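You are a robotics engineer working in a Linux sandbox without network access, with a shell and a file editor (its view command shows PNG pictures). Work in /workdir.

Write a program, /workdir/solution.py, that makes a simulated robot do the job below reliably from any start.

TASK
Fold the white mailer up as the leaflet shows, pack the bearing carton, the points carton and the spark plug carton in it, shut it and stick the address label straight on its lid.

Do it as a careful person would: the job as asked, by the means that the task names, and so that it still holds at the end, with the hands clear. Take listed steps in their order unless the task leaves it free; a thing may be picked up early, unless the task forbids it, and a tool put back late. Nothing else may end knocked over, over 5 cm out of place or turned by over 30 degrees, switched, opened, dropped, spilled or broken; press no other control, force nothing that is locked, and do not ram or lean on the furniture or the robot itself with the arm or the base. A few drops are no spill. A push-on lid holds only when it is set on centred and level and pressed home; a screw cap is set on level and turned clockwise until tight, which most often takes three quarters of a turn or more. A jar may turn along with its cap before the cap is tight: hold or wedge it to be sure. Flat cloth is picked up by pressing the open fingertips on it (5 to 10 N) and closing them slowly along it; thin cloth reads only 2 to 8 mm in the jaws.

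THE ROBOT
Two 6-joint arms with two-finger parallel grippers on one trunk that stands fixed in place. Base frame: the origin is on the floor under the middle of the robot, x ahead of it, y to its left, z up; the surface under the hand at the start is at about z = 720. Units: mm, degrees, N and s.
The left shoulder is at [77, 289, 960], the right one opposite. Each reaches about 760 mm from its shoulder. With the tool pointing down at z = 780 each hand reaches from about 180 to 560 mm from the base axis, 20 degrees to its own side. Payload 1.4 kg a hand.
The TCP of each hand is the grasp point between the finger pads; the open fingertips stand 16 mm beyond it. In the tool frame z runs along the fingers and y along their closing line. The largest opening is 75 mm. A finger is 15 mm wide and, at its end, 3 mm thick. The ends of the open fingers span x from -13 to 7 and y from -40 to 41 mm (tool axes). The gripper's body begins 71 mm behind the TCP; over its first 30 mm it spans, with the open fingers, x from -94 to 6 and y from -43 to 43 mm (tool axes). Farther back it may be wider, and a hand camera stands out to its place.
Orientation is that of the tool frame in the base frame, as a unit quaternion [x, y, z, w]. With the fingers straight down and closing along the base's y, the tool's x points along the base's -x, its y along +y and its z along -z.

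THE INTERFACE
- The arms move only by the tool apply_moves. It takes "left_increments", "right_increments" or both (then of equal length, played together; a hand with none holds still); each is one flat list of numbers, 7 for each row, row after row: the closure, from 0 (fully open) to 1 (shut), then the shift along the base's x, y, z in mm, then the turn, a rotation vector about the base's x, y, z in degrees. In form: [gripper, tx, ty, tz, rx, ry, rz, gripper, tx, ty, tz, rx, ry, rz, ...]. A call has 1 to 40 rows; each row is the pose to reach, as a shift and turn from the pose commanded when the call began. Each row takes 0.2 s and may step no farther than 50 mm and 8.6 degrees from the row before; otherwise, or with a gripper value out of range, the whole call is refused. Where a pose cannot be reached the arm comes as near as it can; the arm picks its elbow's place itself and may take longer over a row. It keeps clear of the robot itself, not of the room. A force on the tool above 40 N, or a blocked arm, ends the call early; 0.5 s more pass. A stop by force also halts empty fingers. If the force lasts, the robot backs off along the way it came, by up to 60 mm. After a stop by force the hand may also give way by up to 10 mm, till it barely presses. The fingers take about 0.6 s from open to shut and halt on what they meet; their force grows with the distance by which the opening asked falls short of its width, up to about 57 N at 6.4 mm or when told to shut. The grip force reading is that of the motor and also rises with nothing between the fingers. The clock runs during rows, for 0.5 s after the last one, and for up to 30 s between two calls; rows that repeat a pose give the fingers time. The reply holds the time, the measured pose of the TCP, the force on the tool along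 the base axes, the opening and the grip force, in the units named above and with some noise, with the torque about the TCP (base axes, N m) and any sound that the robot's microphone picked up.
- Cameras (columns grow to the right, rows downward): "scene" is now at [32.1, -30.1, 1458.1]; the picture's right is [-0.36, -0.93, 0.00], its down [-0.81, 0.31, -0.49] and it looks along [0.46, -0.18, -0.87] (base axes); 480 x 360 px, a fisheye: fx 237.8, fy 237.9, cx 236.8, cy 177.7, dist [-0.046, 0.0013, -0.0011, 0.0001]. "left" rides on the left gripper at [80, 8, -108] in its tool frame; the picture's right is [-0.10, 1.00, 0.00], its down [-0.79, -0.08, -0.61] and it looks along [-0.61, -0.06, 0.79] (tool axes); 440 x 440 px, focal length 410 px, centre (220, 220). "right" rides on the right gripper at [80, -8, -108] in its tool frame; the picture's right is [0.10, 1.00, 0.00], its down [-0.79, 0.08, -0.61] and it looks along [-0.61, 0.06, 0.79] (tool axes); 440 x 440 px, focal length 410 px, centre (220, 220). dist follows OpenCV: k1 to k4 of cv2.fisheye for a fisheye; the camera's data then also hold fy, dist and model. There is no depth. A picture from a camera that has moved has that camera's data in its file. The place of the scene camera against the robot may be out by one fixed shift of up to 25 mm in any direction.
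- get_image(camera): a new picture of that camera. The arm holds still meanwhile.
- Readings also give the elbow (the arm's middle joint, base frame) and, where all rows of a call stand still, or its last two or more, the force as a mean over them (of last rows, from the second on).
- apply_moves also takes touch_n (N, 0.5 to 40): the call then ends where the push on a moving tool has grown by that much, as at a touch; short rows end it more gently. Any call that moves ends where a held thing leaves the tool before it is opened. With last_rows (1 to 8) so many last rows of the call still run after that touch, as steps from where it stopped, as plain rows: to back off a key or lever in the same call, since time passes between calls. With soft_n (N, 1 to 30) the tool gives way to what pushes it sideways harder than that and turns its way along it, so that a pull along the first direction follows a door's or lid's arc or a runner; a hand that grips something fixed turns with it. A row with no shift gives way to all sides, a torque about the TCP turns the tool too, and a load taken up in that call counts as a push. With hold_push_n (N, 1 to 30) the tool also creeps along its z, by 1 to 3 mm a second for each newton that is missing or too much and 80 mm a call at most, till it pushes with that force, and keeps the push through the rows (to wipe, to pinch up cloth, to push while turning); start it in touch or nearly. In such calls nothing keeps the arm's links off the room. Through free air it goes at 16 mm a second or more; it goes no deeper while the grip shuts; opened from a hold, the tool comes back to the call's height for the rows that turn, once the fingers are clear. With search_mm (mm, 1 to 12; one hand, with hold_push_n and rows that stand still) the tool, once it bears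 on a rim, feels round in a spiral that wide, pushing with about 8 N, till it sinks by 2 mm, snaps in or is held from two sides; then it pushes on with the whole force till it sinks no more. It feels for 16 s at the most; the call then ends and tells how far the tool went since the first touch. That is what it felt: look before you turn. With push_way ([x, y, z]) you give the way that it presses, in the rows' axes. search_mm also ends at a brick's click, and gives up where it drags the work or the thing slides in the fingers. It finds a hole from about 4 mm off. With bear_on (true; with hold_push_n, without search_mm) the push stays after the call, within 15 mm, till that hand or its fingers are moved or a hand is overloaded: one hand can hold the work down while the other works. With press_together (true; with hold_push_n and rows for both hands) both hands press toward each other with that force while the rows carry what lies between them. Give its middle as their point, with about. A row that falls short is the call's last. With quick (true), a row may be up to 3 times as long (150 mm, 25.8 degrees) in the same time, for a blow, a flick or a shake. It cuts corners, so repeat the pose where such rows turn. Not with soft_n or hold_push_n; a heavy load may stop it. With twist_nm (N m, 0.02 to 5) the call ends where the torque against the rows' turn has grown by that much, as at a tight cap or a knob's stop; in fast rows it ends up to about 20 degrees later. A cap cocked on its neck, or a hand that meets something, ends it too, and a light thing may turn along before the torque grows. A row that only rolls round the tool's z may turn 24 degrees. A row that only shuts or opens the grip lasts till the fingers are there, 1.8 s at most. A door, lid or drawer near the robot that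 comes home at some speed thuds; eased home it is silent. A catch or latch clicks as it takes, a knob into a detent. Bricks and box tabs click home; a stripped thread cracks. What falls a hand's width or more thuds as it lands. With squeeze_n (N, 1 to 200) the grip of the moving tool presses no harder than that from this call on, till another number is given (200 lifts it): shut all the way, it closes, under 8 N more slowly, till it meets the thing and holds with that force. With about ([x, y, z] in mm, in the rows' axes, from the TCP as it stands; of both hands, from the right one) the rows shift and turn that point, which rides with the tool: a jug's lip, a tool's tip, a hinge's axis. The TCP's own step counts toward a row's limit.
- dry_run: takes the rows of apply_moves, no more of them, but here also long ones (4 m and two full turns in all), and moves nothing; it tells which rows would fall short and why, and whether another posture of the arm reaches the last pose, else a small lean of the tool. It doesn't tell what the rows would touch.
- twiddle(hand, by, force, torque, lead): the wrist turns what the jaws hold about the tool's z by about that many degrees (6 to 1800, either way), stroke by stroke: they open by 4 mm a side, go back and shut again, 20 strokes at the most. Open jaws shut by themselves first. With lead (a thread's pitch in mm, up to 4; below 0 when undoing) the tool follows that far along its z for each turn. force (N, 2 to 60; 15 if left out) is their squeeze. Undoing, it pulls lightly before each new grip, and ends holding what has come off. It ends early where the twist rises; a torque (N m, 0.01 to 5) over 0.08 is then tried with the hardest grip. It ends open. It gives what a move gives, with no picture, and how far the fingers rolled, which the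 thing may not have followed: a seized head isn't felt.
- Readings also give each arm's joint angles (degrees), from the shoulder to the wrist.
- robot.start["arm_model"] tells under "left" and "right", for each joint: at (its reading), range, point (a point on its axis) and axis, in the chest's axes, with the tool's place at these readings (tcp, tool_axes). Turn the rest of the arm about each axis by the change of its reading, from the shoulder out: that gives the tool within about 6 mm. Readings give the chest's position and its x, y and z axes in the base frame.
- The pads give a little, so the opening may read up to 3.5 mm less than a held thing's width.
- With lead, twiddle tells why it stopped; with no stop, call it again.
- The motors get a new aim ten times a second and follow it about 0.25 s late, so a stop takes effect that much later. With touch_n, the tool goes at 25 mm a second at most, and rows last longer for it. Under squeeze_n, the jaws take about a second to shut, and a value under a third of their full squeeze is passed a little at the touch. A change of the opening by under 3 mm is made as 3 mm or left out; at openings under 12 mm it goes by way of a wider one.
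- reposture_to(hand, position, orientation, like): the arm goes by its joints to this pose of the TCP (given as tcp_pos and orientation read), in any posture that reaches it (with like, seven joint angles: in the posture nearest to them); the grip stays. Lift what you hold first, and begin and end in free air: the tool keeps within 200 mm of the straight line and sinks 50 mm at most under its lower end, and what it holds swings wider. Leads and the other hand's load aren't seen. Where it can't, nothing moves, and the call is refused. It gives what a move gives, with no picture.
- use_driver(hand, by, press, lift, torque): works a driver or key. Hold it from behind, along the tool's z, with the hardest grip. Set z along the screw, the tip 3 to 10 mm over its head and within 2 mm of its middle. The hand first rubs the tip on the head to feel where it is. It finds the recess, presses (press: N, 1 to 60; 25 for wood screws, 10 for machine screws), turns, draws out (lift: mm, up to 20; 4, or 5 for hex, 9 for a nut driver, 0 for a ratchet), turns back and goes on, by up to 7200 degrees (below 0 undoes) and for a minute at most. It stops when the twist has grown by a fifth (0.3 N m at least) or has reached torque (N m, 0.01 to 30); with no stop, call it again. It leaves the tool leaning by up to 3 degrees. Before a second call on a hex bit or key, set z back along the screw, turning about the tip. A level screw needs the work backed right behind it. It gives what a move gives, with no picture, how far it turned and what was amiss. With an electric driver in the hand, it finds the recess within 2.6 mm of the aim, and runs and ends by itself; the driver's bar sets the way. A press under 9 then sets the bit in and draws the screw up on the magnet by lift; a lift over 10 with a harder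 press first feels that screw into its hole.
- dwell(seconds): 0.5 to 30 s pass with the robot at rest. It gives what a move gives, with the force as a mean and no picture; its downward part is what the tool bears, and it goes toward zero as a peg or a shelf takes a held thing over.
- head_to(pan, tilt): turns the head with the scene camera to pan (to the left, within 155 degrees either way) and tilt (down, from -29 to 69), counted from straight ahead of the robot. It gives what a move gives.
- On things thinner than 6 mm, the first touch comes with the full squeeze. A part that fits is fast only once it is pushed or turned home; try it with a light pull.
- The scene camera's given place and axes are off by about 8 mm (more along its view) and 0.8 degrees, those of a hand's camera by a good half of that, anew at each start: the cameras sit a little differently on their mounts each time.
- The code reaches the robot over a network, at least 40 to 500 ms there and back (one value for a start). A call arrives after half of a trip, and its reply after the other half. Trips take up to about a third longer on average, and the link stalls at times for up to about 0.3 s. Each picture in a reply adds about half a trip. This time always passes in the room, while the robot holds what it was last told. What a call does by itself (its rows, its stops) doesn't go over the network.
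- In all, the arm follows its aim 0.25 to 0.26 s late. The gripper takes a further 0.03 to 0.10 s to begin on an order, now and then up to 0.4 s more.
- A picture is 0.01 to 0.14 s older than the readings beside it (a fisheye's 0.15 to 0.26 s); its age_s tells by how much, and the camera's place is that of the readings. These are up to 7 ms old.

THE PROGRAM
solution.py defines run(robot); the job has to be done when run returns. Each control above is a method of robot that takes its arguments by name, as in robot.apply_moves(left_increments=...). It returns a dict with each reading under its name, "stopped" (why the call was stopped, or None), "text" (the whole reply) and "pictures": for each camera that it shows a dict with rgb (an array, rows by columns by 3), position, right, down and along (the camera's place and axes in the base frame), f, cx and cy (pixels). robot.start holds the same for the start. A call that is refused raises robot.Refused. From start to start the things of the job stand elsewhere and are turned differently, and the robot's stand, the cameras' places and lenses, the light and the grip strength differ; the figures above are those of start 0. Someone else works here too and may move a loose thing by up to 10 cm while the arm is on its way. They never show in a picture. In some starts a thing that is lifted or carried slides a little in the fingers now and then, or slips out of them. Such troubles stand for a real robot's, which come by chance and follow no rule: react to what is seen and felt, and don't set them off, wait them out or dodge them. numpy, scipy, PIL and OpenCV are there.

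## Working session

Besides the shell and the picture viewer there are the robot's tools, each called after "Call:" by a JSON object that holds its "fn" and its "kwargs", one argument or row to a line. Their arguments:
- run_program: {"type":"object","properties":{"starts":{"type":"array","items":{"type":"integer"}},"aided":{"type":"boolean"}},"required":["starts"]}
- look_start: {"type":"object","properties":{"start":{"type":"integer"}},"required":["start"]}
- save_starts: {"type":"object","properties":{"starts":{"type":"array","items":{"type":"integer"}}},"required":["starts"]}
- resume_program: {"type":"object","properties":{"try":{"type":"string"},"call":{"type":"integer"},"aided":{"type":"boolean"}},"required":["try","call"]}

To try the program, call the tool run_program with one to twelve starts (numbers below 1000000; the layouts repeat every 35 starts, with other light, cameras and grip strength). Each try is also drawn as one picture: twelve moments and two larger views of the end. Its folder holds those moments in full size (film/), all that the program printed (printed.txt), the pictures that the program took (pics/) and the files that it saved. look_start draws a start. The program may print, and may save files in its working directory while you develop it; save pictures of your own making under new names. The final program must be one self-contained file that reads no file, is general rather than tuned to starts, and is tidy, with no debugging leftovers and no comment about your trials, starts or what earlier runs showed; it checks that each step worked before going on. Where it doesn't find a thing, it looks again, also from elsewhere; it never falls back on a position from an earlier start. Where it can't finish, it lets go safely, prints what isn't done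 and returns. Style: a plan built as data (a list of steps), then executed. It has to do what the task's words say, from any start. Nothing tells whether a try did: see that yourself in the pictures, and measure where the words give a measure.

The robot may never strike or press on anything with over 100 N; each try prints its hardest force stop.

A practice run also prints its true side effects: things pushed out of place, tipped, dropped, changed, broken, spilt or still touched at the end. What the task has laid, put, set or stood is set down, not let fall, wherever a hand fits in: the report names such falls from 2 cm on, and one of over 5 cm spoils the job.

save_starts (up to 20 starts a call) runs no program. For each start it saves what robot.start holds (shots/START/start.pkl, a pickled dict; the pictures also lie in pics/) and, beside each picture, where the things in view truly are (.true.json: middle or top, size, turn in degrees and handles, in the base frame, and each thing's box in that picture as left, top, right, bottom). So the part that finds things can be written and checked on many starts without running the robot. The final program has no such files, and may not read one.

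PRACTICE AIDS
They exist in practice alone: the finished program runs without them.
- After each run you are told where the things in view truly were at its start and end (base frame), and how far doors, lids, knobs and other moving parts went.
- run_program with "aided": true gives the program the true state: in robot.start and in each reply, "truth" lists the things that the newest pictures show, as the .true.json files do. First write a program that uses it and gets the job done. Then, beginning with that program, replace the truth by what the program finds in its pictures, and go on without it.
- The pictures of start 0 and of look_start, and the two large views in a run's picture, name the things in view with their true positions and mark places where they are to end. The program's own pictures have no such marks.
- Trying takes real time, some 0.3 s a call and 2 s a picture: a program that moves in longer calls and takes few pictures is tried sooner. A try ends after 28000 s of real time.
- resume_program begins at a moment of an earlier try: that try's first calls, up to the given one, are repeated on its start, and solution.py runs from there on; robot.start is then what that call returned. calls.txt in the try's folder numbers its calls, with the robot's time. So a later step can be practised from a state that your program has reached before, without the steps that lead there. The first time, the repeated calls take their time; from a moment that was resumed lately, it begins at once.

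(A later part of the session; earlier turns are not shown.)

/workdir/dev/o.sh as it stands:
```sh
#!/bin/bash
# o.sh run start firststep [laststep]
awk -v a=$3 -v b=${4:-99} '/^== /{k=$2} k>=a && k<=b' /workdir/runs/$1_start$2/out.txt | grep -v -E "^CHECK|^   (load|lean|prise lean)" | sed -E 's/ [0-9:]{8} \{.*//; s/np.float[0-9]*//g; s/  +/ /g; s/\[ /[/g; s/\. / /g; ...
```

```bash
cd /workdir && echo 28; W=200 dev/o.sh 103 28 5 7 | head -30; echo 34;  W=220 dev/o.sh 103 34 7 7 | head -30; echo 32; W=200 dev/o.sh 103 32 9 9 | head -20
```

```text
28
== 5 lift the front wall's edge
[298] at [416 24] -91.9 share 1.00 err [9.9 3.3 0.1]
[301] at [416 24] -91.9 share 0.99 err [9.9 3.2 0.1]
[316] caught l [-50.8 -87.3 3.3] F[-0.4 -3.4 26.5] w64 g26 
 [317] STOP stopped in row 17 (left hand): the force on the tool passed its limit at 40 N (the readings are from after the stop); the commanded pose is now the measured one
 stop dev ('l', array([-1 , 9.1, 0.9, -6.5, -7.6, -3.1]), array([66., 8]), array([44., 48., 94., 49., 82., -47])) ('r', array([0.1, 0.3, 0.3, -0 , -0.2, -0.3]), array([3., 1]), array([-49., 10., 102.,
[320] prised l [-42.2 -73.5 4.4] F[-0.8 1.7 25.4] w0 g0 fW=0 LinW=20 RinW=20 RWtop=0 [400,20,722] -92
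Trouble as I tried to lift the front wall's edge: the edge slipped from the finger.
[329] trouble l [-369.1 -96.9 186.3] F[-0.3 1.6 0.4] w75 | fW=0 LbE=0 LfE=0 LinW=20 Llidwing=0 LoutW=0 LWtop=0 RinW=20 | [411, 23, 722] yaw -93 tilt 0
[341] at [421 27] -92.7 share 0.99 err [9.6 3.6 0.3]
[344] at [420 26] -92.7 share 0.99 err [9.5 3.4 0.3]
[359] caught l [-49.2 -88.8 2.5] F[-0.6 -3.1 29.4] w60 g33 
[361] prised l [-48.9 -91 19.7] F[-0.4 -2 30.1] w56 g31 fW=31 LinW=20 RinW=20 RWtop=0 [410,23,722] -93
[368] at [437 26] -97.8 share 0.99 err [10.2 3 0.2]
== 6 fold the front wall up
[371] at [438 26] -97.7 share 0.99 err [10.6 3.2 0.3]
[383] at [438 26] -97.7 share 0.99 err [10.8 3.4 0.3]
[410] front l [-37.2 -4.4 36.9] F[-0.9 -3.7 11.5] w40 g0 fW=142 [432,26,721] -100
[413] eased l [-45.1 -68.4 45.2] F[-0.9 -0.3 0.4] w5 g0 fW=75 [432,26,722] -100
[419] at [442 30] -99.6 share 0.97 err [9.7 3.9 0.4] f=79 LfE=4/-7 RfE=-9/-7
== 7 lift the left wing's edge
[422] at [441 30] -99.6 share 0.95 err [9.5 3.8 0.4] LfE=4/-7
[437] caught l [-117 193.5 6.3] F[-1.5 -5.3 17.9] w57 g11 
 [438] STOP stopped in row 30 (left hand): the arm was blocked (hand on something outside); the commanded pose is now the measured one
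 stop dev ('l', array([0.2, 5.6, 6.8, 5 , -7.3, -0.9]), array([130., 19]), array([28., 78., 41., 28., 126., 1])) ('r', array([0 , -0.7, 0.3, -0.7, 0.5, 0.3]), array([3., 1]), array([-10., 2., 114., 57
Trouble as I tried to lift the left wing's edge: a move was cut short: stopped in row 30 (left hand): the arm was blocked (hand on something outside); the commanded pose is now the measured one.
[442] trouble l [-116 191.1 19.4] F[0.1 0.5 1.2] w30 r [386 -48.7 190.6] F[0.3 -0.3 -0.1] w75 | bW=0 fW=75 LbE=0 LfE=-7 Llidwing=12 LoutW=0 lid=0 RbE=0 RinW=20 Rlidwing=0 tuck=0 | [433, 26, 722] yaw -
[455] at [436 28] -99.3 share 0.97 err [8.7 3.3 0.7] LfE=4/-7
[470] caught l [-120.8 192.5 6.3] F[-1.9 -5.3 20.3] w49 g16 
 [471] STOP stopped in row 30 (left hand): the arm was blocked (hand on something outside); the commanded pose is now the measured one
34
== 7 lift the left wing's edge
[425] at [395 -39] -99.9 share 0.98 err [-10.1 -2.8 0.1]
 [438] STOP stopped in row 1 (left hand): the arm was blocked (hand on something outside); the commanded pose is now the measured one
 stop dev ('l', array([-0.1, 7.7, 2.7, 8.6, 0.9, -0.2]), array([132., 19]), array([27., 63., 69., 8., 99., 16])) ('r', array([0.1, -0.9, 0.3, -0.3, 0.5, 0.1]), array([3., 1]), array([-22., 6., 109., 53., 89., -6]))
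Trouble as I tried to lift the left wing's edge: a move was cut short: stopped in row 1 (left hand): the arm was blocked (hand on something outside); the commanded pose is now the measured one.
[442] trouble l [-117.8 183.8 3.5] F[-1.2 -1 2.8] w58 r [375.9 -0.6 189.3] F[-0.1 0.2 0 ] w75 | bW=0 LbE=0 LfE=-14 LinW=20 Llidwing=0 LoutW=0 LWtop=0 lid=0 RbE=0 Rlidwing=0 tuck=0 | [406, -34, 722] yaw -100 tilt 0
[455] at [393 -37] -99.9 share 0.99 err [-9.9 -2.3 0.1]
 [468] STOP stopped in row 1 (left hand): the arm was blocked (hand on something outside); the commanded pose is now the measured one
 stop dev ('l', array([-0.1, 7.1, 3.8, 7.7, 1.1, 0 ]), array([131., 18]), array([27., 63., 69., 9., 99., 16])) ('r', array([-0.2, 0.9, -0.3, -0 , 0.5, 0.4]), array([4., 1]), array([-49., 9., 103., 66., 91., -3]))
Trouble as I tried to lift the left wing's edge: a move was cut short: stopped in row 1 (left hand): the arm was blocked (hand on something outside); the commanded pose is now the measured one.
[472] trouble l [-117.3 185.3 3.9] F[-1 -1 2.4] w58 | bW=0 fW=79 LbE=0 LfE=-14 LinW=20 Llidwing=1 LoutW=0 lid=0 RbE=0 Rlidwing=0 tuck=0 | [405, -33, 722] yaw -100 tilt 0
[485] at [392 -37] -99.6 share 0.98 err [-10.6 -2.8 0.4]
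[500] caught l [-118.7 187.6 1.9] F[-1.3 -3.4 18.5] w50 g17 
[502] prised l [-115.6 189.1 16.4] F[0.4 -1 17 ] w47 g17 LinW=20 Llidwing=34 LWtop=0 [404,-33,722] -99
32
== 9 fold the left ears in
[470] at [426 43] -92.5 share 0.98 err [-4.9 -0.3 -0.5]
[473] at [426 43] -92.6 share 0.97 err [-5 0.3 -0.6] f=91/76
[499] at [412 11] -89.9 share 0.98 err [-4.6 0.4 0.1]
[502] at [412 12] -90.1 share 0.99 err [-5.1 1.1 -0.1]
[514] at [412 12] -90.0 share 0.99 err [-5.1 0.6 -0 ]
[533] back ear l [-57.9 48.2 19.7] F[-0.9 -1.2 1.5] w0 g43 bW=77 fW=87 LbE=162 LfE=-13 RbE=-13 RfE=-13 [417,11,721] -90
[553] front ear l [-60.5 -44.7 17.9] F[-0.9 -1 0.9] w0 g44 bW=77 fW=80 LbE=96 LfE=160 RbE=-13 RfE=-13 [417,11,721] -90
 [557] left hand out of reach, approached as far as the arm can: row 4 (row 4: the arm would meet the other arm; short by 8.0 mm and 0.0 degrees)
[559] gripped l [-71.3 -70.8 45.7] F[-2.1 -1.2 1.9] w3 g23 bW=77 fW=76 LbE=96 LfE=96 lid=1 RbE=-13 RfE=-13 [417,11,721] -90
 [561] left hand out of reach, approached as far as the arm can: row 2 (row 2: the arm would meet the other arm; short by 9.0 mm and 2.0 degrees)
 [562] left hand out of reach, approached as far as the arm can: row 1 (row 1: the arm would meet the other arm; short by 13.0 mm and 2.0 degrees)
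 [563] left hand out of reach, approached as far as the arm can: row 1 (row 1: the arm would meet the other arm; short by 18.0 mm and 3.0 degrees)
 [564] left hand out of reach, approached as far as the arm can: row 1 (row 1: the arm would meet the other arm; short by 23.0 mm and 4.0 degrees)
 [565] left hand out of reach, approached as far as the arm can: row 1 (row 1: the arm would meet the other arm; short by 28.0 mm and 5.0 degrees)
 [566] left hand out of reach, approached as far as the arm can: row 1 (row 1: the arm would meet the other arm; short by 29.0 mm and 5.0 degrees)
[567] righted l [-74.5 -65.6 45.7] F[-3.8 -5 9.1] w3 g24 bW=77 fW=84 LbE=96 LfE=96 lid=1 RbE=-13 RfE=-13 [417,11,721] -90
 [568] left hand out of reach, approached as far as the arm can: row 1 (row 1: the arm would meet the other arm; short by 19.0 mm and 5.0 degrees)
Trouble as I tried to fold the left ears in: a pose is out of reach: row 1 (row 1: the arm would meet the other arm; short by 19.0 mm and 5.0 degrees).
[572] trouble l [-75.6 -65.4 45.3] F[-3.5 -5.1 8.9] w3 r [6 -1.6 6.7] F[2.4 -1.4 21.8] w0 | bW=77 fW=84 LbE=96 LfE=96 LinW=20 Llidwing=1 LoutW=0 lid=1 RbE=-13 RfE=-13 Rlidwing=0 RoutW=0 | [417, 11, 72
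```

```bash
cd /workdir; ls; wc -l src/*.py; ls runs | tail -15
```

```text
__pycache__
dev
old
pics
runs
shots
solution.py
src
start0
v
   152 src/a_geom.py
   362 src/b_arm.py
    54 src/b_box.py
   350 src/c_see.py
    74 src/d_cal.py
   296 src/e_job.py
   269 src/e_place.py
   407 src/f_fold.py
   185 src/g_lid.py
   103 src/h_label.py
    98 src/k_plan.py
  2350 total
100_start4
101_start2
102_start15
103_start10
103_start22
103_start23
103_start24
103_start26
103_start28
103_start29
103_start30
103_start31
103_start32
103_start33
103_start34
```

```bash
cd /workdir; cat src/f_fold.py
```

```text
# ---------------------------------------------------------------- folding

OUT, BACK = np.array([-1.0, 0, 0]), np.array([0, 1.0, 0])


def prise(job, arm, panel, reach, along, leans, camera, angle):
    """Lifts a panel's edge off the table: one finger stands behind its crease, the other closes on its edge."""
    hinge, behind = crease(panel, {}), 9
    span = min(reach + behind + 10, OPEN + 4)

    def leaning(lean, a, span=None, height=0):
        chord = np.array([reach * cos(a) + behind, reach * sin(a) - CARD])
        return (hinge @ shift(-behind, along, CARD / 2 + height + 5 * abs(sin(lean)))
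                @ ry(-np.degrees(np.arctan2(chord[1], chord[0])))
                @ tool(((span or np.linalg.norm(chord)) / 2, 0, 0), (0, sin(lean), -cos(lean)), (0, camera, 0)))

    lean = job.handiest(arm, leans, lambda lean: [leaning(lean, 0), leaning(lean, angle)])
    pose = partial(leaning, lean)
    press, squeeze = between(abs(lean), ((0, 30, 28), (20, 22, 17), (38, 19, 15)))
    squeeze += 3 * job.setbacks

    def push(down, lift):
        standing = rotate(hinge, (0, (down - lift) * sin(lean / 3.5), -down))
        return np.r_[standing + lift * UP, np.cross(rotate(hinge, (-(reach + behind) / 2, 0, 0)), standing - lift * UP)]

    job.swing(arm, Way(pose(0, span, 80), span - 4))
    job.confirm()
    #@ job.look(arm)
    job.move(arm, pose(0, span, 8))
    job.rig.settle(arm)
    job.move(arm, pose(0, span), Way(push=push(press / 1.8, -press / 4)), speed=25)
    job.move(arm, Way(pose(0, reach + behind + 3), reach + behind - 4), speed=25, squeeze_n=squeeze)
    job.rig.grip(arm, 0, squeeze)
    #@ brief(job,'caught',arm,'')
    if arm.opening > 0.7 * reach:
        job.move(arm, *[Way(pose(a), push=push(press, 3)) for a in steps(0, angle, 6)], speed=25)
        job.rig.wait(8)
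    lifted = arm.opening > 0.7 * reach
    #@ brief(job,'prised',arm,'','fW','Llidwing','LinW','LWtop','RinW','RWtop')
    job.move(arm, Way(push=push(8, 0)), speed=50)
    job.rig.grip(arm, span - 4)
    job.move(arm, SLACK, pose(angle * 0.75, span, 12), pose(angle / 3, span, 60), speed=50)
    job.stand_off(arm)
    if not lifted:
        raise Failed("the edge slipped from the finger")
    job.angles[panel.replace("left", arm.name)] = 0.56 * (angle - 9)


def prise_side(job, arm):
    prise(job, arm, "left inner", 59.2, 0, (-20,), 1, 44)


def prise_front(job, arm):
    prise(job, arm, "front", 61, -45, (0,), -1, 33)


def prise_wing(job, arm):
    prise(job, arm, "left wing", 52.2, -188, range(-18, -39, -4), 1, 36)


def hold_down(job, arm, point, width, lean, force=19):
    """Holds the mailer down at a point of its floor with a hand whose fingers run down along lean."""
    along = np.r_[lean, -np.sqrt(1 - np.dot(lean, lean))]
    aside = -unit(np.r_[lean, 0])
    pose = lambda height, back=0: tool(np.r_[point, height] + back * aside, along, aside)
    job.swing(arm, Way(pose(100, 20), width))
    job.confirm()
    job.move(arm, pose(55), pose(14, -6))
    job.rig.settle(arm)
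    job.move(arm, pose(5), Way(push=force * np.r_[0.4 * along[:2], -1]), speed=40)
    job.confirm()
    return lambda: job.move(arm, SLACK, pose(20, 3), pose(70, 40), pose(120, 55), shift(x=-210) @ pose(130, 55))


def hold_floor(job, arm, x):
    """Holds a mailer whose front and back walls stand down by its floor, with shut fingers."""
    pose = lambda height=0: shift(x, 0, 3 + height) @ heading(60, 57, 150)
    job.swing(arm, Way(pose(10) @ shift(z=-130), 0))
    job.confirm()
    job.move(arm, pose(10) @ shift(z=-130), pose(10))
    job.rig.settle(arm)
    job.move(arm, pose(), Way(push=(1, 1, -17)), speed=40)
    job.confirm()
    return lambda: job.move(arm, SLACK, pose(10), pose(10) @ shift(z=-130))


def fold_front(job, arm, top=150):
    """Raises the front wall with a finger under its edge, and creases it by bending it well past upright."""
    hinge = crease("front", {})

    def fork(a, out=0, height=0, width=None):
        tilt, reach, usual = between(a, ((15, 30, 50, 24), (70, 14, 50, 24), (80, 14, 48, 28), (110, 14, 41, 40)))
        along = unit((-sin(tilt), np.interp(a, (15, 35, 80, 105, 125), (0, -0.15, 0.05, 0.35, 0.7)), -cos(tilt)))
        point = apply(ry(-a), (61, -45, -1.4)) + 11 * along if a < 90 - tilt else apply(ry(-a), (reach, -45, -1.4))
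        return Way(hinge @ by_finger(tool(point + [out, 0, height], along, (0, -1, 0)), (1, 0, 0), width or usual), width or usual)

    def pushing(a):
        return Way(fork(a).tip, fork(a).width, rotate(hinge @ ry(-a), np.interp(a, (20, 140), (3.5, 6.5)) * UP))

    release = hold_down(job, job.other(arm), (-63, 55), OPEN, (sin(42), 0))
    first = np.clip(job.angles["front"], 11, 100)
    job.swing(arm, fork(first, 16, 60, 24 + first / 4))
    #@ job.look(arm)
    job.move(arm, fork(first, 16, 0, 24 + first / 4))
    job.rig.settle(arm)
    job.move(arm, fork(first, 12, -3), fork(first, 0, -3), pushing(first + 9), speed=30)
    #@ job.assume=lambda s:{'front':20+s*(top-20)}; TOUCH.add('front')
    job.follow(arm, *map(pushing, (*steps(first + 9, top, 10), top)), most=8)
    #@ brief(job,'front',arm,'','fW')
    job.rig.wait(10)
    #@ job.assume=lambda s:{'front':top-s*(top-80)}
    job.move(arm, *[Way(fork(a).tip, fork(a).width, (0, 0, 0)) for a in steps(top, 92, 12)], speed=60)
    #@ job.assume={'front':85}
    job.move(arm, fork(88, width=12), fork(74, width=6), speed=40)
    #@ brief(job,'eased',arm,'','fW')
    job.move(arm, fork(82, 8, width=22), fork(82, 8, 70, 22))
    job.angles["front"] = 84
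    release()
    job.stand_off(*job.arms)


def fold_back(job, arm, top=152):
    """The back wall has no free edge, so it is raised by the lid's left wing."""
    if job.angles.get("back", 0) > 68:
        return
    helper = job.other(arm)
    #@ job.assume={'front':93}; TOUCH.update(['left wing','lid']); K=('fW','bW','lid','Llidwing')

    def angles(a):
        return {"back": a, "left wing": np.interp(a, (0, 45, 90, 125), (28, 22, 10, -12)),
                "lid": np.interp(a, (0, 15, 45, 60, 138, 165), (0, 11, 11, 7, 7, -30))}

    def jaws(a, point, dip, skew, width):
        """The jaws round the wing, with the lower finger's tip at a point of the lid's frame."""
        lid = folded("lid", angles(a))
        along = rotate(lid, (cos(skew) * cos(dip), sin(skew), -cos(skew) * sin(dip)))
        normal = rotate(lid, (sin(dip), 0, cos(dip)))
        return by_finger(tool(apply(lid, point), along, np.cross(along, normal)), -normal, width - 3)

    def fork(a):
        x, y, z, dip, skew, width = (np.interp(a, (4, 15, 35, 56), values) for values in (
            (-92, -90, -90, -90), (198, 196, 190, 184), (-6, -4, -3, -2), (38, 32, 24, 22), (20, 15, 0, -22), (28, 22, 16, 14)))
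        return Way(jaws(a, (x, y, z), dip, skew, width), width, rotate(rx(a), 2.8 * UP))

    pinch = lambda a, dip=None: jaws(a, (-90, 184, -1), angles(a)["left wing"] if dip is None else dip, -22, 3)

    def raised(a):
        radial = rotate(rx(a + 4), BACK)
        return Way(pinch(a), 0, rotate(rx(a + 4), 3.2 * UP) - np.interp(a, (56, 75, 95), (0, 2, 11)) * radial, loose=radial)

    def lowered(a, share=1.0, dip=None):
        return Way(pinch(a, dip), 0, share * np.array([0, -0.8, -np.interp(a, (100, 138), (11, 7))]), loose=UP)

    release = hold_down(job, helper, (5, 0), OPEN, (0, sin(38)))
    #@ job.assume={'front':93,'left wing':14}
    entry = [jaws(0, (x, y, z), dip, 20, 30) for x, y, z, dip in (
        (-156, 184, 2.5, 50), (-134, 186, 2.5, 48), (-122, 188, 2.5, 46), (-114, 190, 3, 42), (-106, 193, 4, 40),
        (-99, 196, 5, 38), (-94, 198, 6, 38))]
    job.swing(arm, Way(shift(z=60) @ entry[0], 30))
    #@ job.look(arm)
    job.move(arm, shift(z=3) @ entry[0])
    job.rig.settle(arm)
    job.move(arm, *entry[:2], speed=30)
    #@ brief(job,'under',arm,'',*K); job.assume=None
    job.follow(arm, *entry[2:], speed=40)
    #@ job.assume=lambda s:{'front':93,**angles(56*s)}
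    job.follow(arm, *map(fork, [*steps(0, 16, 4), *steps(16, 56, 7)]), most=5)
    #@ job.assume={'front':93,**angles(56)}
    job.move(arm, Way(pinch(56), 8), speed=40)
    job.rig.grip(arm, 0, 30)
    arm.extra = np.zeros(3)
    #@ brief(job,'pinch',arm,'',*K); job.assume=lambda s:{'front':93,**angles(56+39*s)}
    job.follow(arm, *map(raised, steps(56, 95, 7)), most=2)
    #@ job.assume={'front':93,**angles(95)}
    release()
    #@ job.assume=lambda s:{'front':93,**angles(95+43*s)}
    job.follow(arm, *map(lowered, steps(95, 138, 6.5)), most=2)
    #@ brief(job,'138',arm,'',*K); job.assume={'front':93,**angles(138)}

    def presser(a, force=0, height=0):
        point = apply(folded("back", {"back": a}), (-45, 61.5 + 50, -1 - height))
        return Way(tool(point, (sin(35), -0.15, -cos(35)), OUT), 0, force * unit((0, -0.5 * sin(a), -1)))

    job.angles.update(angles(138))
    job.swing(helper, Way(shift(-110, 0, 60) @ presser(138, height=40).tip, 0))
    job.move(helper, presser(138, height=25))
    job.move(helper, presser(138, 5), speed=40)
    #@ job.assume=lambda s:{'front':93,**angles(138+(top-138)*s)}; TOUCH.add('back')
    pressed = *steps(138, top, 5), top, top
    job.rig.follow(job.placed({arm: [Way(pinch(a), push=(0, 0, np.interp(a, (138, 155), (-4, 2)))) for a in pressed],
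                               helper: [presser(a, 9) for a in pressed]}), most=3)
    job.rig.wait(10)
    #@ brief(job,'pressed',helper,'',*K); job.assume=lambda s:{'front':93,**angles(top+(138-top)*s)}
    job.rig.move(job.placed({arm: [lowered(138)], helper: [presser(138)]}), speed=40)
    #@ job.assume={'front':93,**angles(138)}
    job.move(helper, presser(138, height=25), shift(-170, 0, 80) @ presser(138, height=25).tip)
    #@ job.assume=lambda s:{'front':93,**angles(138-55*s)}
    job.move(arm, lowered(125, 0.7, -8), lowered(110, 0.5, -4), lowered(100, 0.3, -2), lowered(92, 0.2, 0), lowered(83, 0, 0), speed=60)
    #@ brief(job,'returned',arm,'',*K); job.assume={'front':85,'back':83}
    job.move(arm, SLACK)
    job.rig.grip(arm, 26)
    job.draw_back(arm, 75, speed=60)
    job.angles.update(back=85, lid=0)
    job.stand_off(*job.arms)


STANDING = {"front": 90, "back": 90}


EAR_SWEEPS = {      # the ear's angle, how far out and how high on it the fingers push, and their heading
    "back": ((-72, 54, 28, 6, 52, 120), (-30, 46, 26, 2, 46, 100), (20, 42, 20, -2, 40, 85), (50, 42, 16, 10, 38, 95),
             (80, 42, 14, 26, 35, 110), (110, 42, 13, 41, 32, 118), (135, 42, 13, 50, 34, 122), (165, 42, 13, 62, 33, 126)),
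    "front": ((-65, 44, 16, 50, 65, 70), (-10, 44, 10, 58, 58, 80), (15, 44, 11, 58, 50, 68), (35, 44, 12, 50, 50, 75),
              (60, 44, 14, 35, 53, 80), (85, 44, 15, 12, 56, 68), (110, 42, 16, -4, 60, 30), (135, 42, 16, -14, 58, 5),
              (165, 42, 14, -26, 52, -20))}
# Once a side wall holds the front wall, the fingers may push higher up, which keeps the wrist off the lid.
HIGH_SWEEP = EAR_SWEEPS["front"][:5] + (
    (85, 44, 17, 26, 58, 72), (110, 42, 20, 22, 62, 62), (135, 42, 24, 12, 68, 46), (163, 44, 28, 2, 77, 27))


def fold_ear(job, arm, wall, sweep):
    """Sweeps an ear into the mailer with shut fingers, low down, where the push hardly tilts its wall."""
    name, first, top = "left %s ear" % wall, sweep[0][0], sweep[-1][0]

    def stick(a, back=0):
        reach, height, *turns = between(a, sweep)
        point = apply(folded(name, {wall: 86, name: a}), (-100 - reach, (62 + height) * (1 if wall == "back" else -1), -5))
        return shift(*point) @ heading(*turns) @ shift(z=-back)

    #@ K=('LfE','LbE','RfE','RbE','bW','fW'); sd=arm.name; nm=name.replace('left',sd); TOUCH.add(nm); base=dict(job.assume)
    job.move(arm, Way(stick(first, 60), 0), stick(first))
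    for a in steps(first, top, 15):
        #@ job.assume={**base,nm:max(base[nm],a-8)}
        job.follow(arm, stick(a), most=5)
        if np.linalg.norm(arm.extra) > 4.5 and gap(arm.tip, arm.wanted)[0] > 15:
            raise Failed("the %s ear jams" % wall)
    job.rig.wait(8)
    #@ brief(job,name[5:],arm,'',*K); job.assume=lambda s:{**base,nm:max(95,top-s*(top-70))}
    job.move(arm, *[Way(stick(a), push=(0, 0, 0)) for a in steps(top, 70, 20)])
    #@ job.assume={**base,nm:95}
    job.move(arm, stick(70, 80))


WALL_GRIPS = {      # on the flat blank: the grip, and the push that it takes there to hold the wall upright
    "front": (tool((-68, -100, CARD / 2), (sin(22), cos(22), 0), OUT), 4.0),
    "back": (tool((-90, 184, CARD / 2), (cos(22), -sin(22), 0), -BACK), 1.8)}


def set_wall(job, arm, name, first, last):
    """Takes the front wall by its top, or the back wall by the lid's wing, and turns it from about first to last."""
    grasp, force = WALL_GRIPS[name]
    pose = lambda a, back=0: folded(name, {name: a}) @ grasp @ shift(z=-back)
    #@ K=('LfE','LbE','RfE','RbE','bW','fW','lid','Llidwing'); TOUCH.add(name); base=dict(job.assume); job.assume={**base,name:first}
    job.swing(arm, Way(pose(first, 75), 70))
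    job.move(arm, pose(first))
    job.rig.grip(arm, 0, 20)
    #@ brief(job,'gripped',arm,'',*K); job.assume=lambda s:{**base,name:first+s*(last-first)}
    job.follow(arm, *[Way(pose(a), push=rotate(folded(name, {name: a}), np.interp(a, (76, 94), (0, force)) * UP))
                      for a in (*steps(first, last, 6), last)], most=force / 2)
    job.rig.wait(4)
    #@ brief(job,'righted',arm,'',*K); job.assume={**base,name:min(last,90)}
    job.angles[name] = min(last, 90)
    job.move(arm, Way(pose(job.angles[name]), push=(0, 0, 0)))
    job.rig.grip(arm, 40)
    job.draw_back(arm, 75)


def fold_ears(job, arm):
    #@ job.assume=dict(job.angles)
    release = hold_floor(job, job.other(arm), -12)
    free = job.angles.get(job.other(arm).name + " outer", 0) < 45
    job.swing(arm, Way(shift(-190, 110, 130) @ heading(6, 52, 120), 0))
    fold_ear(job, arm, "back", EAR_SWEEPS["back"])
    fold_ear(job, arm, "front", EAR_SWEEPS["front"] if free else HIGH_SWEEP)
    job.angles.update({arm.name + " front ear": 92, arm.name + " back ear": 92})
    if free:
        for name in STANDING:       # folding an ear pushes its wall out
            set_wall(job, arm, name, 76, 94)
    release()
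    job.stand_off(*job.arms)
    #@ brief(job,'ears',arm,'scene','LfE','LbE','RfE','RbE','bW','fW')


def side_jaws(x, z, tilt, lean, width, y=0, push=None):
    """Jaws across the side wall. The inner finger's tip is at x, y and z; with a tilt, the outer finger's is lower."""
    T = tool((x, y, z), (sin(tilt) * cos(lean), sin(lean), -cos(tilt) * cos(lean)), -BACK)
    return Way(T @ shift(0, np.sign(T[:3, 1] @ OUT) * width / 2, 0), width, push)


def finger_of(job, arm):
    """How far in and how high the inner fingertip of a hand astride a side wall is."""
    tips = apply(inv(job.frame) @ arm.tip, [(0, -arm.opening / 2, 0), (0, arm.opening / 2, 0)])
    return (tips[:, 0] * arm.side).max(), tips[:, 2].max()


def raise_side(job, arm):
    """Raises the flat side wall with a finger under its edge, and pushes on till it bends in over the ears."""
    def pushing(outer, top, inner, reach, force, drag=0.0):
        panel = folded("left inner", {"left outer": outer, "left top": top, "left inner": inner})
        x, _, z = apply(panel, (-171 - reach, 0, -2))
        return side_jaws(x, z, *between(outer, ((0, 45, 0, 0), (20, 42, 2, 0), (50, 35, 14, 20), (90, 25, 28, 52))),
                         push=rotate(panel, (-drag, 0, force)))

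    #@ K=[k.replace('L',arm.name[0].upper()) for k in ('LoutW','LWtop','LinW','bW','fW')]; sd=arm.name; TOUCH.update([sd+' inner',sd+' outer',sd+' top'])
    #@ A=lambda f,t,i:{k.replace('left',sd):v for k,v in {**STANDING,'left outer':f,'left top':t,'left inner':i,'left front ear':90,'left back ear':90}.items()}; job.assume=A(0,0,19)
    job.swing(arm, side_jaws(-245, 84, 45, 0, 0))
    job.move(arm, side_jaws(-245, 8, 45, 0, 0))
    job.rig.settle(arm)
    job.move(arm, side_jaws(-213, 4, 45, 0, 0), speed=40)
    #@ job.assume=lambda s:A(90*s,5,25)
    job.follow(arm, *[pushing(a, 5, 25, np.interp(a, (40, 90), (32, 20)), 2.2) for a in (0, 5, *range(10, 91, 10))], most=4)
    #@ brief(job,'up',arm,'',*K); job.assume=A(90,15,32)
    job.move(arm, pushing(90, 5, 25, 14, 3))
    job.move(job.other(arm), Way(push=(6, 1, -18)))
    for force in np.arange(7, 18, 1.5):
        job.move(arm, pushing(90, 15, 32, 14, force, 1.5), speed=30)
        job.rig.wait()
        #@ brief(job,'%.1f %s'%(force,np.round(finger_of(job,arm))),arm,'',*K)
        #@ if globals().get("MOCK"): return
        if finger_of(job, arm)[0] > -80:
            return
    raise Failed("the side wall doesn't roll")


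def catch_side(job, arm):
    """Pushes a side wall that has been rolled and has sprung back upright again, with the fingers astride it."""
    #@ job.assume=None
    job.swing(arm, side_jaws(-135, 140, 35, 28, 62))
    job.move(arm, side_jaws(-112, 78, 35, 28, 62))
    job.move(job.other(arm), Way(push=(4, 1, -18)))
    job.follow(arm, *[side_jaws(x, 78, tilt, 28, width, push=(force, 0, 0)) for x, tilt, width, force in (
        (-98, 34, 62, 1), (-84, 32, 60, 2), (-70, 29, 56, 3), (-58, 25, 52, 3.5))], most=3)


def roll_side(job, arm):
    """Rolls the upright side wall down over the ears, till it lies between the fingers."""
    def astride(z, force):
        x, tilt = between(z, ((20, -90, 0), (26, -79, 5), (32, -70, 10), (40, -63, 16), (50, -59, 22), (70, -58, 25)))
        return side_jaws(x, z, tilt, 28, (x + 105) / cos(tilt), push=(np.interp(z, (25, 55), (0, 3.5)), 0.25 * force, -force))

    #@ K=[k.replace('L',arm.name[0].upper()) for k in ('LoutW','LWtop','LinW','bW','fW')]; job.assume=None
    force, z = 5.0, 78.0
    for _ in range(25):
        job.move(arm, astride(z - 7, force), speed=40)
        job.rig.wait()
        last, z = z, finger_of(job, arm)[1]
        force = np.clip(force + (6 - last + z) / 5, 3, 14)
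        #@ brief(job,'%.1f %s'%(force,np.round(finger_of(job,arm))),arm,'',*K)
        #@ if globals().get('MOCK') and _>6: break
        if z < 28:
            break
    job.move(job.other(arm), Way(push=(1, 1, -17)))
    #@ job.assume={k.replace('left',arm.name):v for k,v in {**STANDING,'left outer':90,'left top':80,'left inner':100,'left front ear':90,'left back ear':90}.items()}


def seat_side(job, arm):
    """Closes the rolled wall up, so that its tabs stand over their slots, and presses it down till they click.

    For that the hand leans so far that its body lies on the wall's top.
    """
    def close_up():
        for squeeze in (12, 20, 30):
            job.rig.grip(arm, 0, squeeze)
            #@ brief(job,'seat close %d'%squeeze,arm,'',*K,wait=0)
            if arm.opening < 11:
                break

    #@ K=[k.replace('L',arm.name[0].upper()) for k in ('LoutW','LWtop','LinW','bW','fW')]
    job.move(arm, side_jaws(-93, 28, 0, 28, 13, push=(0, 0, 0)), speed=30, squeeze_n=12)
    close_up()
    for squeeze in (4, 4, 8, 2, 4):
        width = max(20, arm.opening + 5)
        job.rig.grip(arm, width)
        job.move(arm, side_jaws(width - 110, 30, 0, 48, width, 30, (0, 0, 0)), speed=40)
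        job.rig.settle(arm, within=1.5, tries=2)
        #@ brief(job,'leant',arm,'',*K,wait=0)
        close_up()
        job.rig.grip(arm, 0, squeeze)
        if arm.grip_force > 15:         # the wall wouldn't slide in the fingers
            continue
        for force in (10, 16, 21, 25):
            job.move(arm, Way(side_jaws(-95, 17, 0, 48, 10, 30).tip, push=(0, 0, -force, 70 * force, 0, 0)), speed=40)
            job.rig.wait()
            #@ brief(job,'seat press %d'%force,arm,'',*K,wait=0)
            if "click" in job.rig.heard and force > 10:
                job.move(arm, SLACK)
                return
        job.move(arm, SLACK)
    raise Failed("the side wall's tabs don't click")


def fold_side(job, arm):
    here, across = (job.angles.get(side.name + " outer", 0) for side in (arm, job.other(arm)))
    if here > 80 and "click" in job.rig.heard:
        return
    release = hold_floor(job, job.other(arm), -40 if across < 45 else -14)
    job.rig.heard = ""
    (raise_side if here < 25 else catch_side)(job, arm)
    roll_side(job, arm)
    #@ if X.pop('abort side '+arm.name,0): raise Failed('test')
    seat_side(job, arm)
    job.rig.grip(arm, 30)
    job.move(arm, side_jaws(-85, 32, 0, 48, 30, 30), side_jaws(-85, 110, 0, 40, 30))
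    job.angles.update({arm.name + " outer": 90, arm.name + " top": 80, arm.name + " inner": 100})
    #@ job.assume=None
    release()
    job.stand_off(*job.arms)
```

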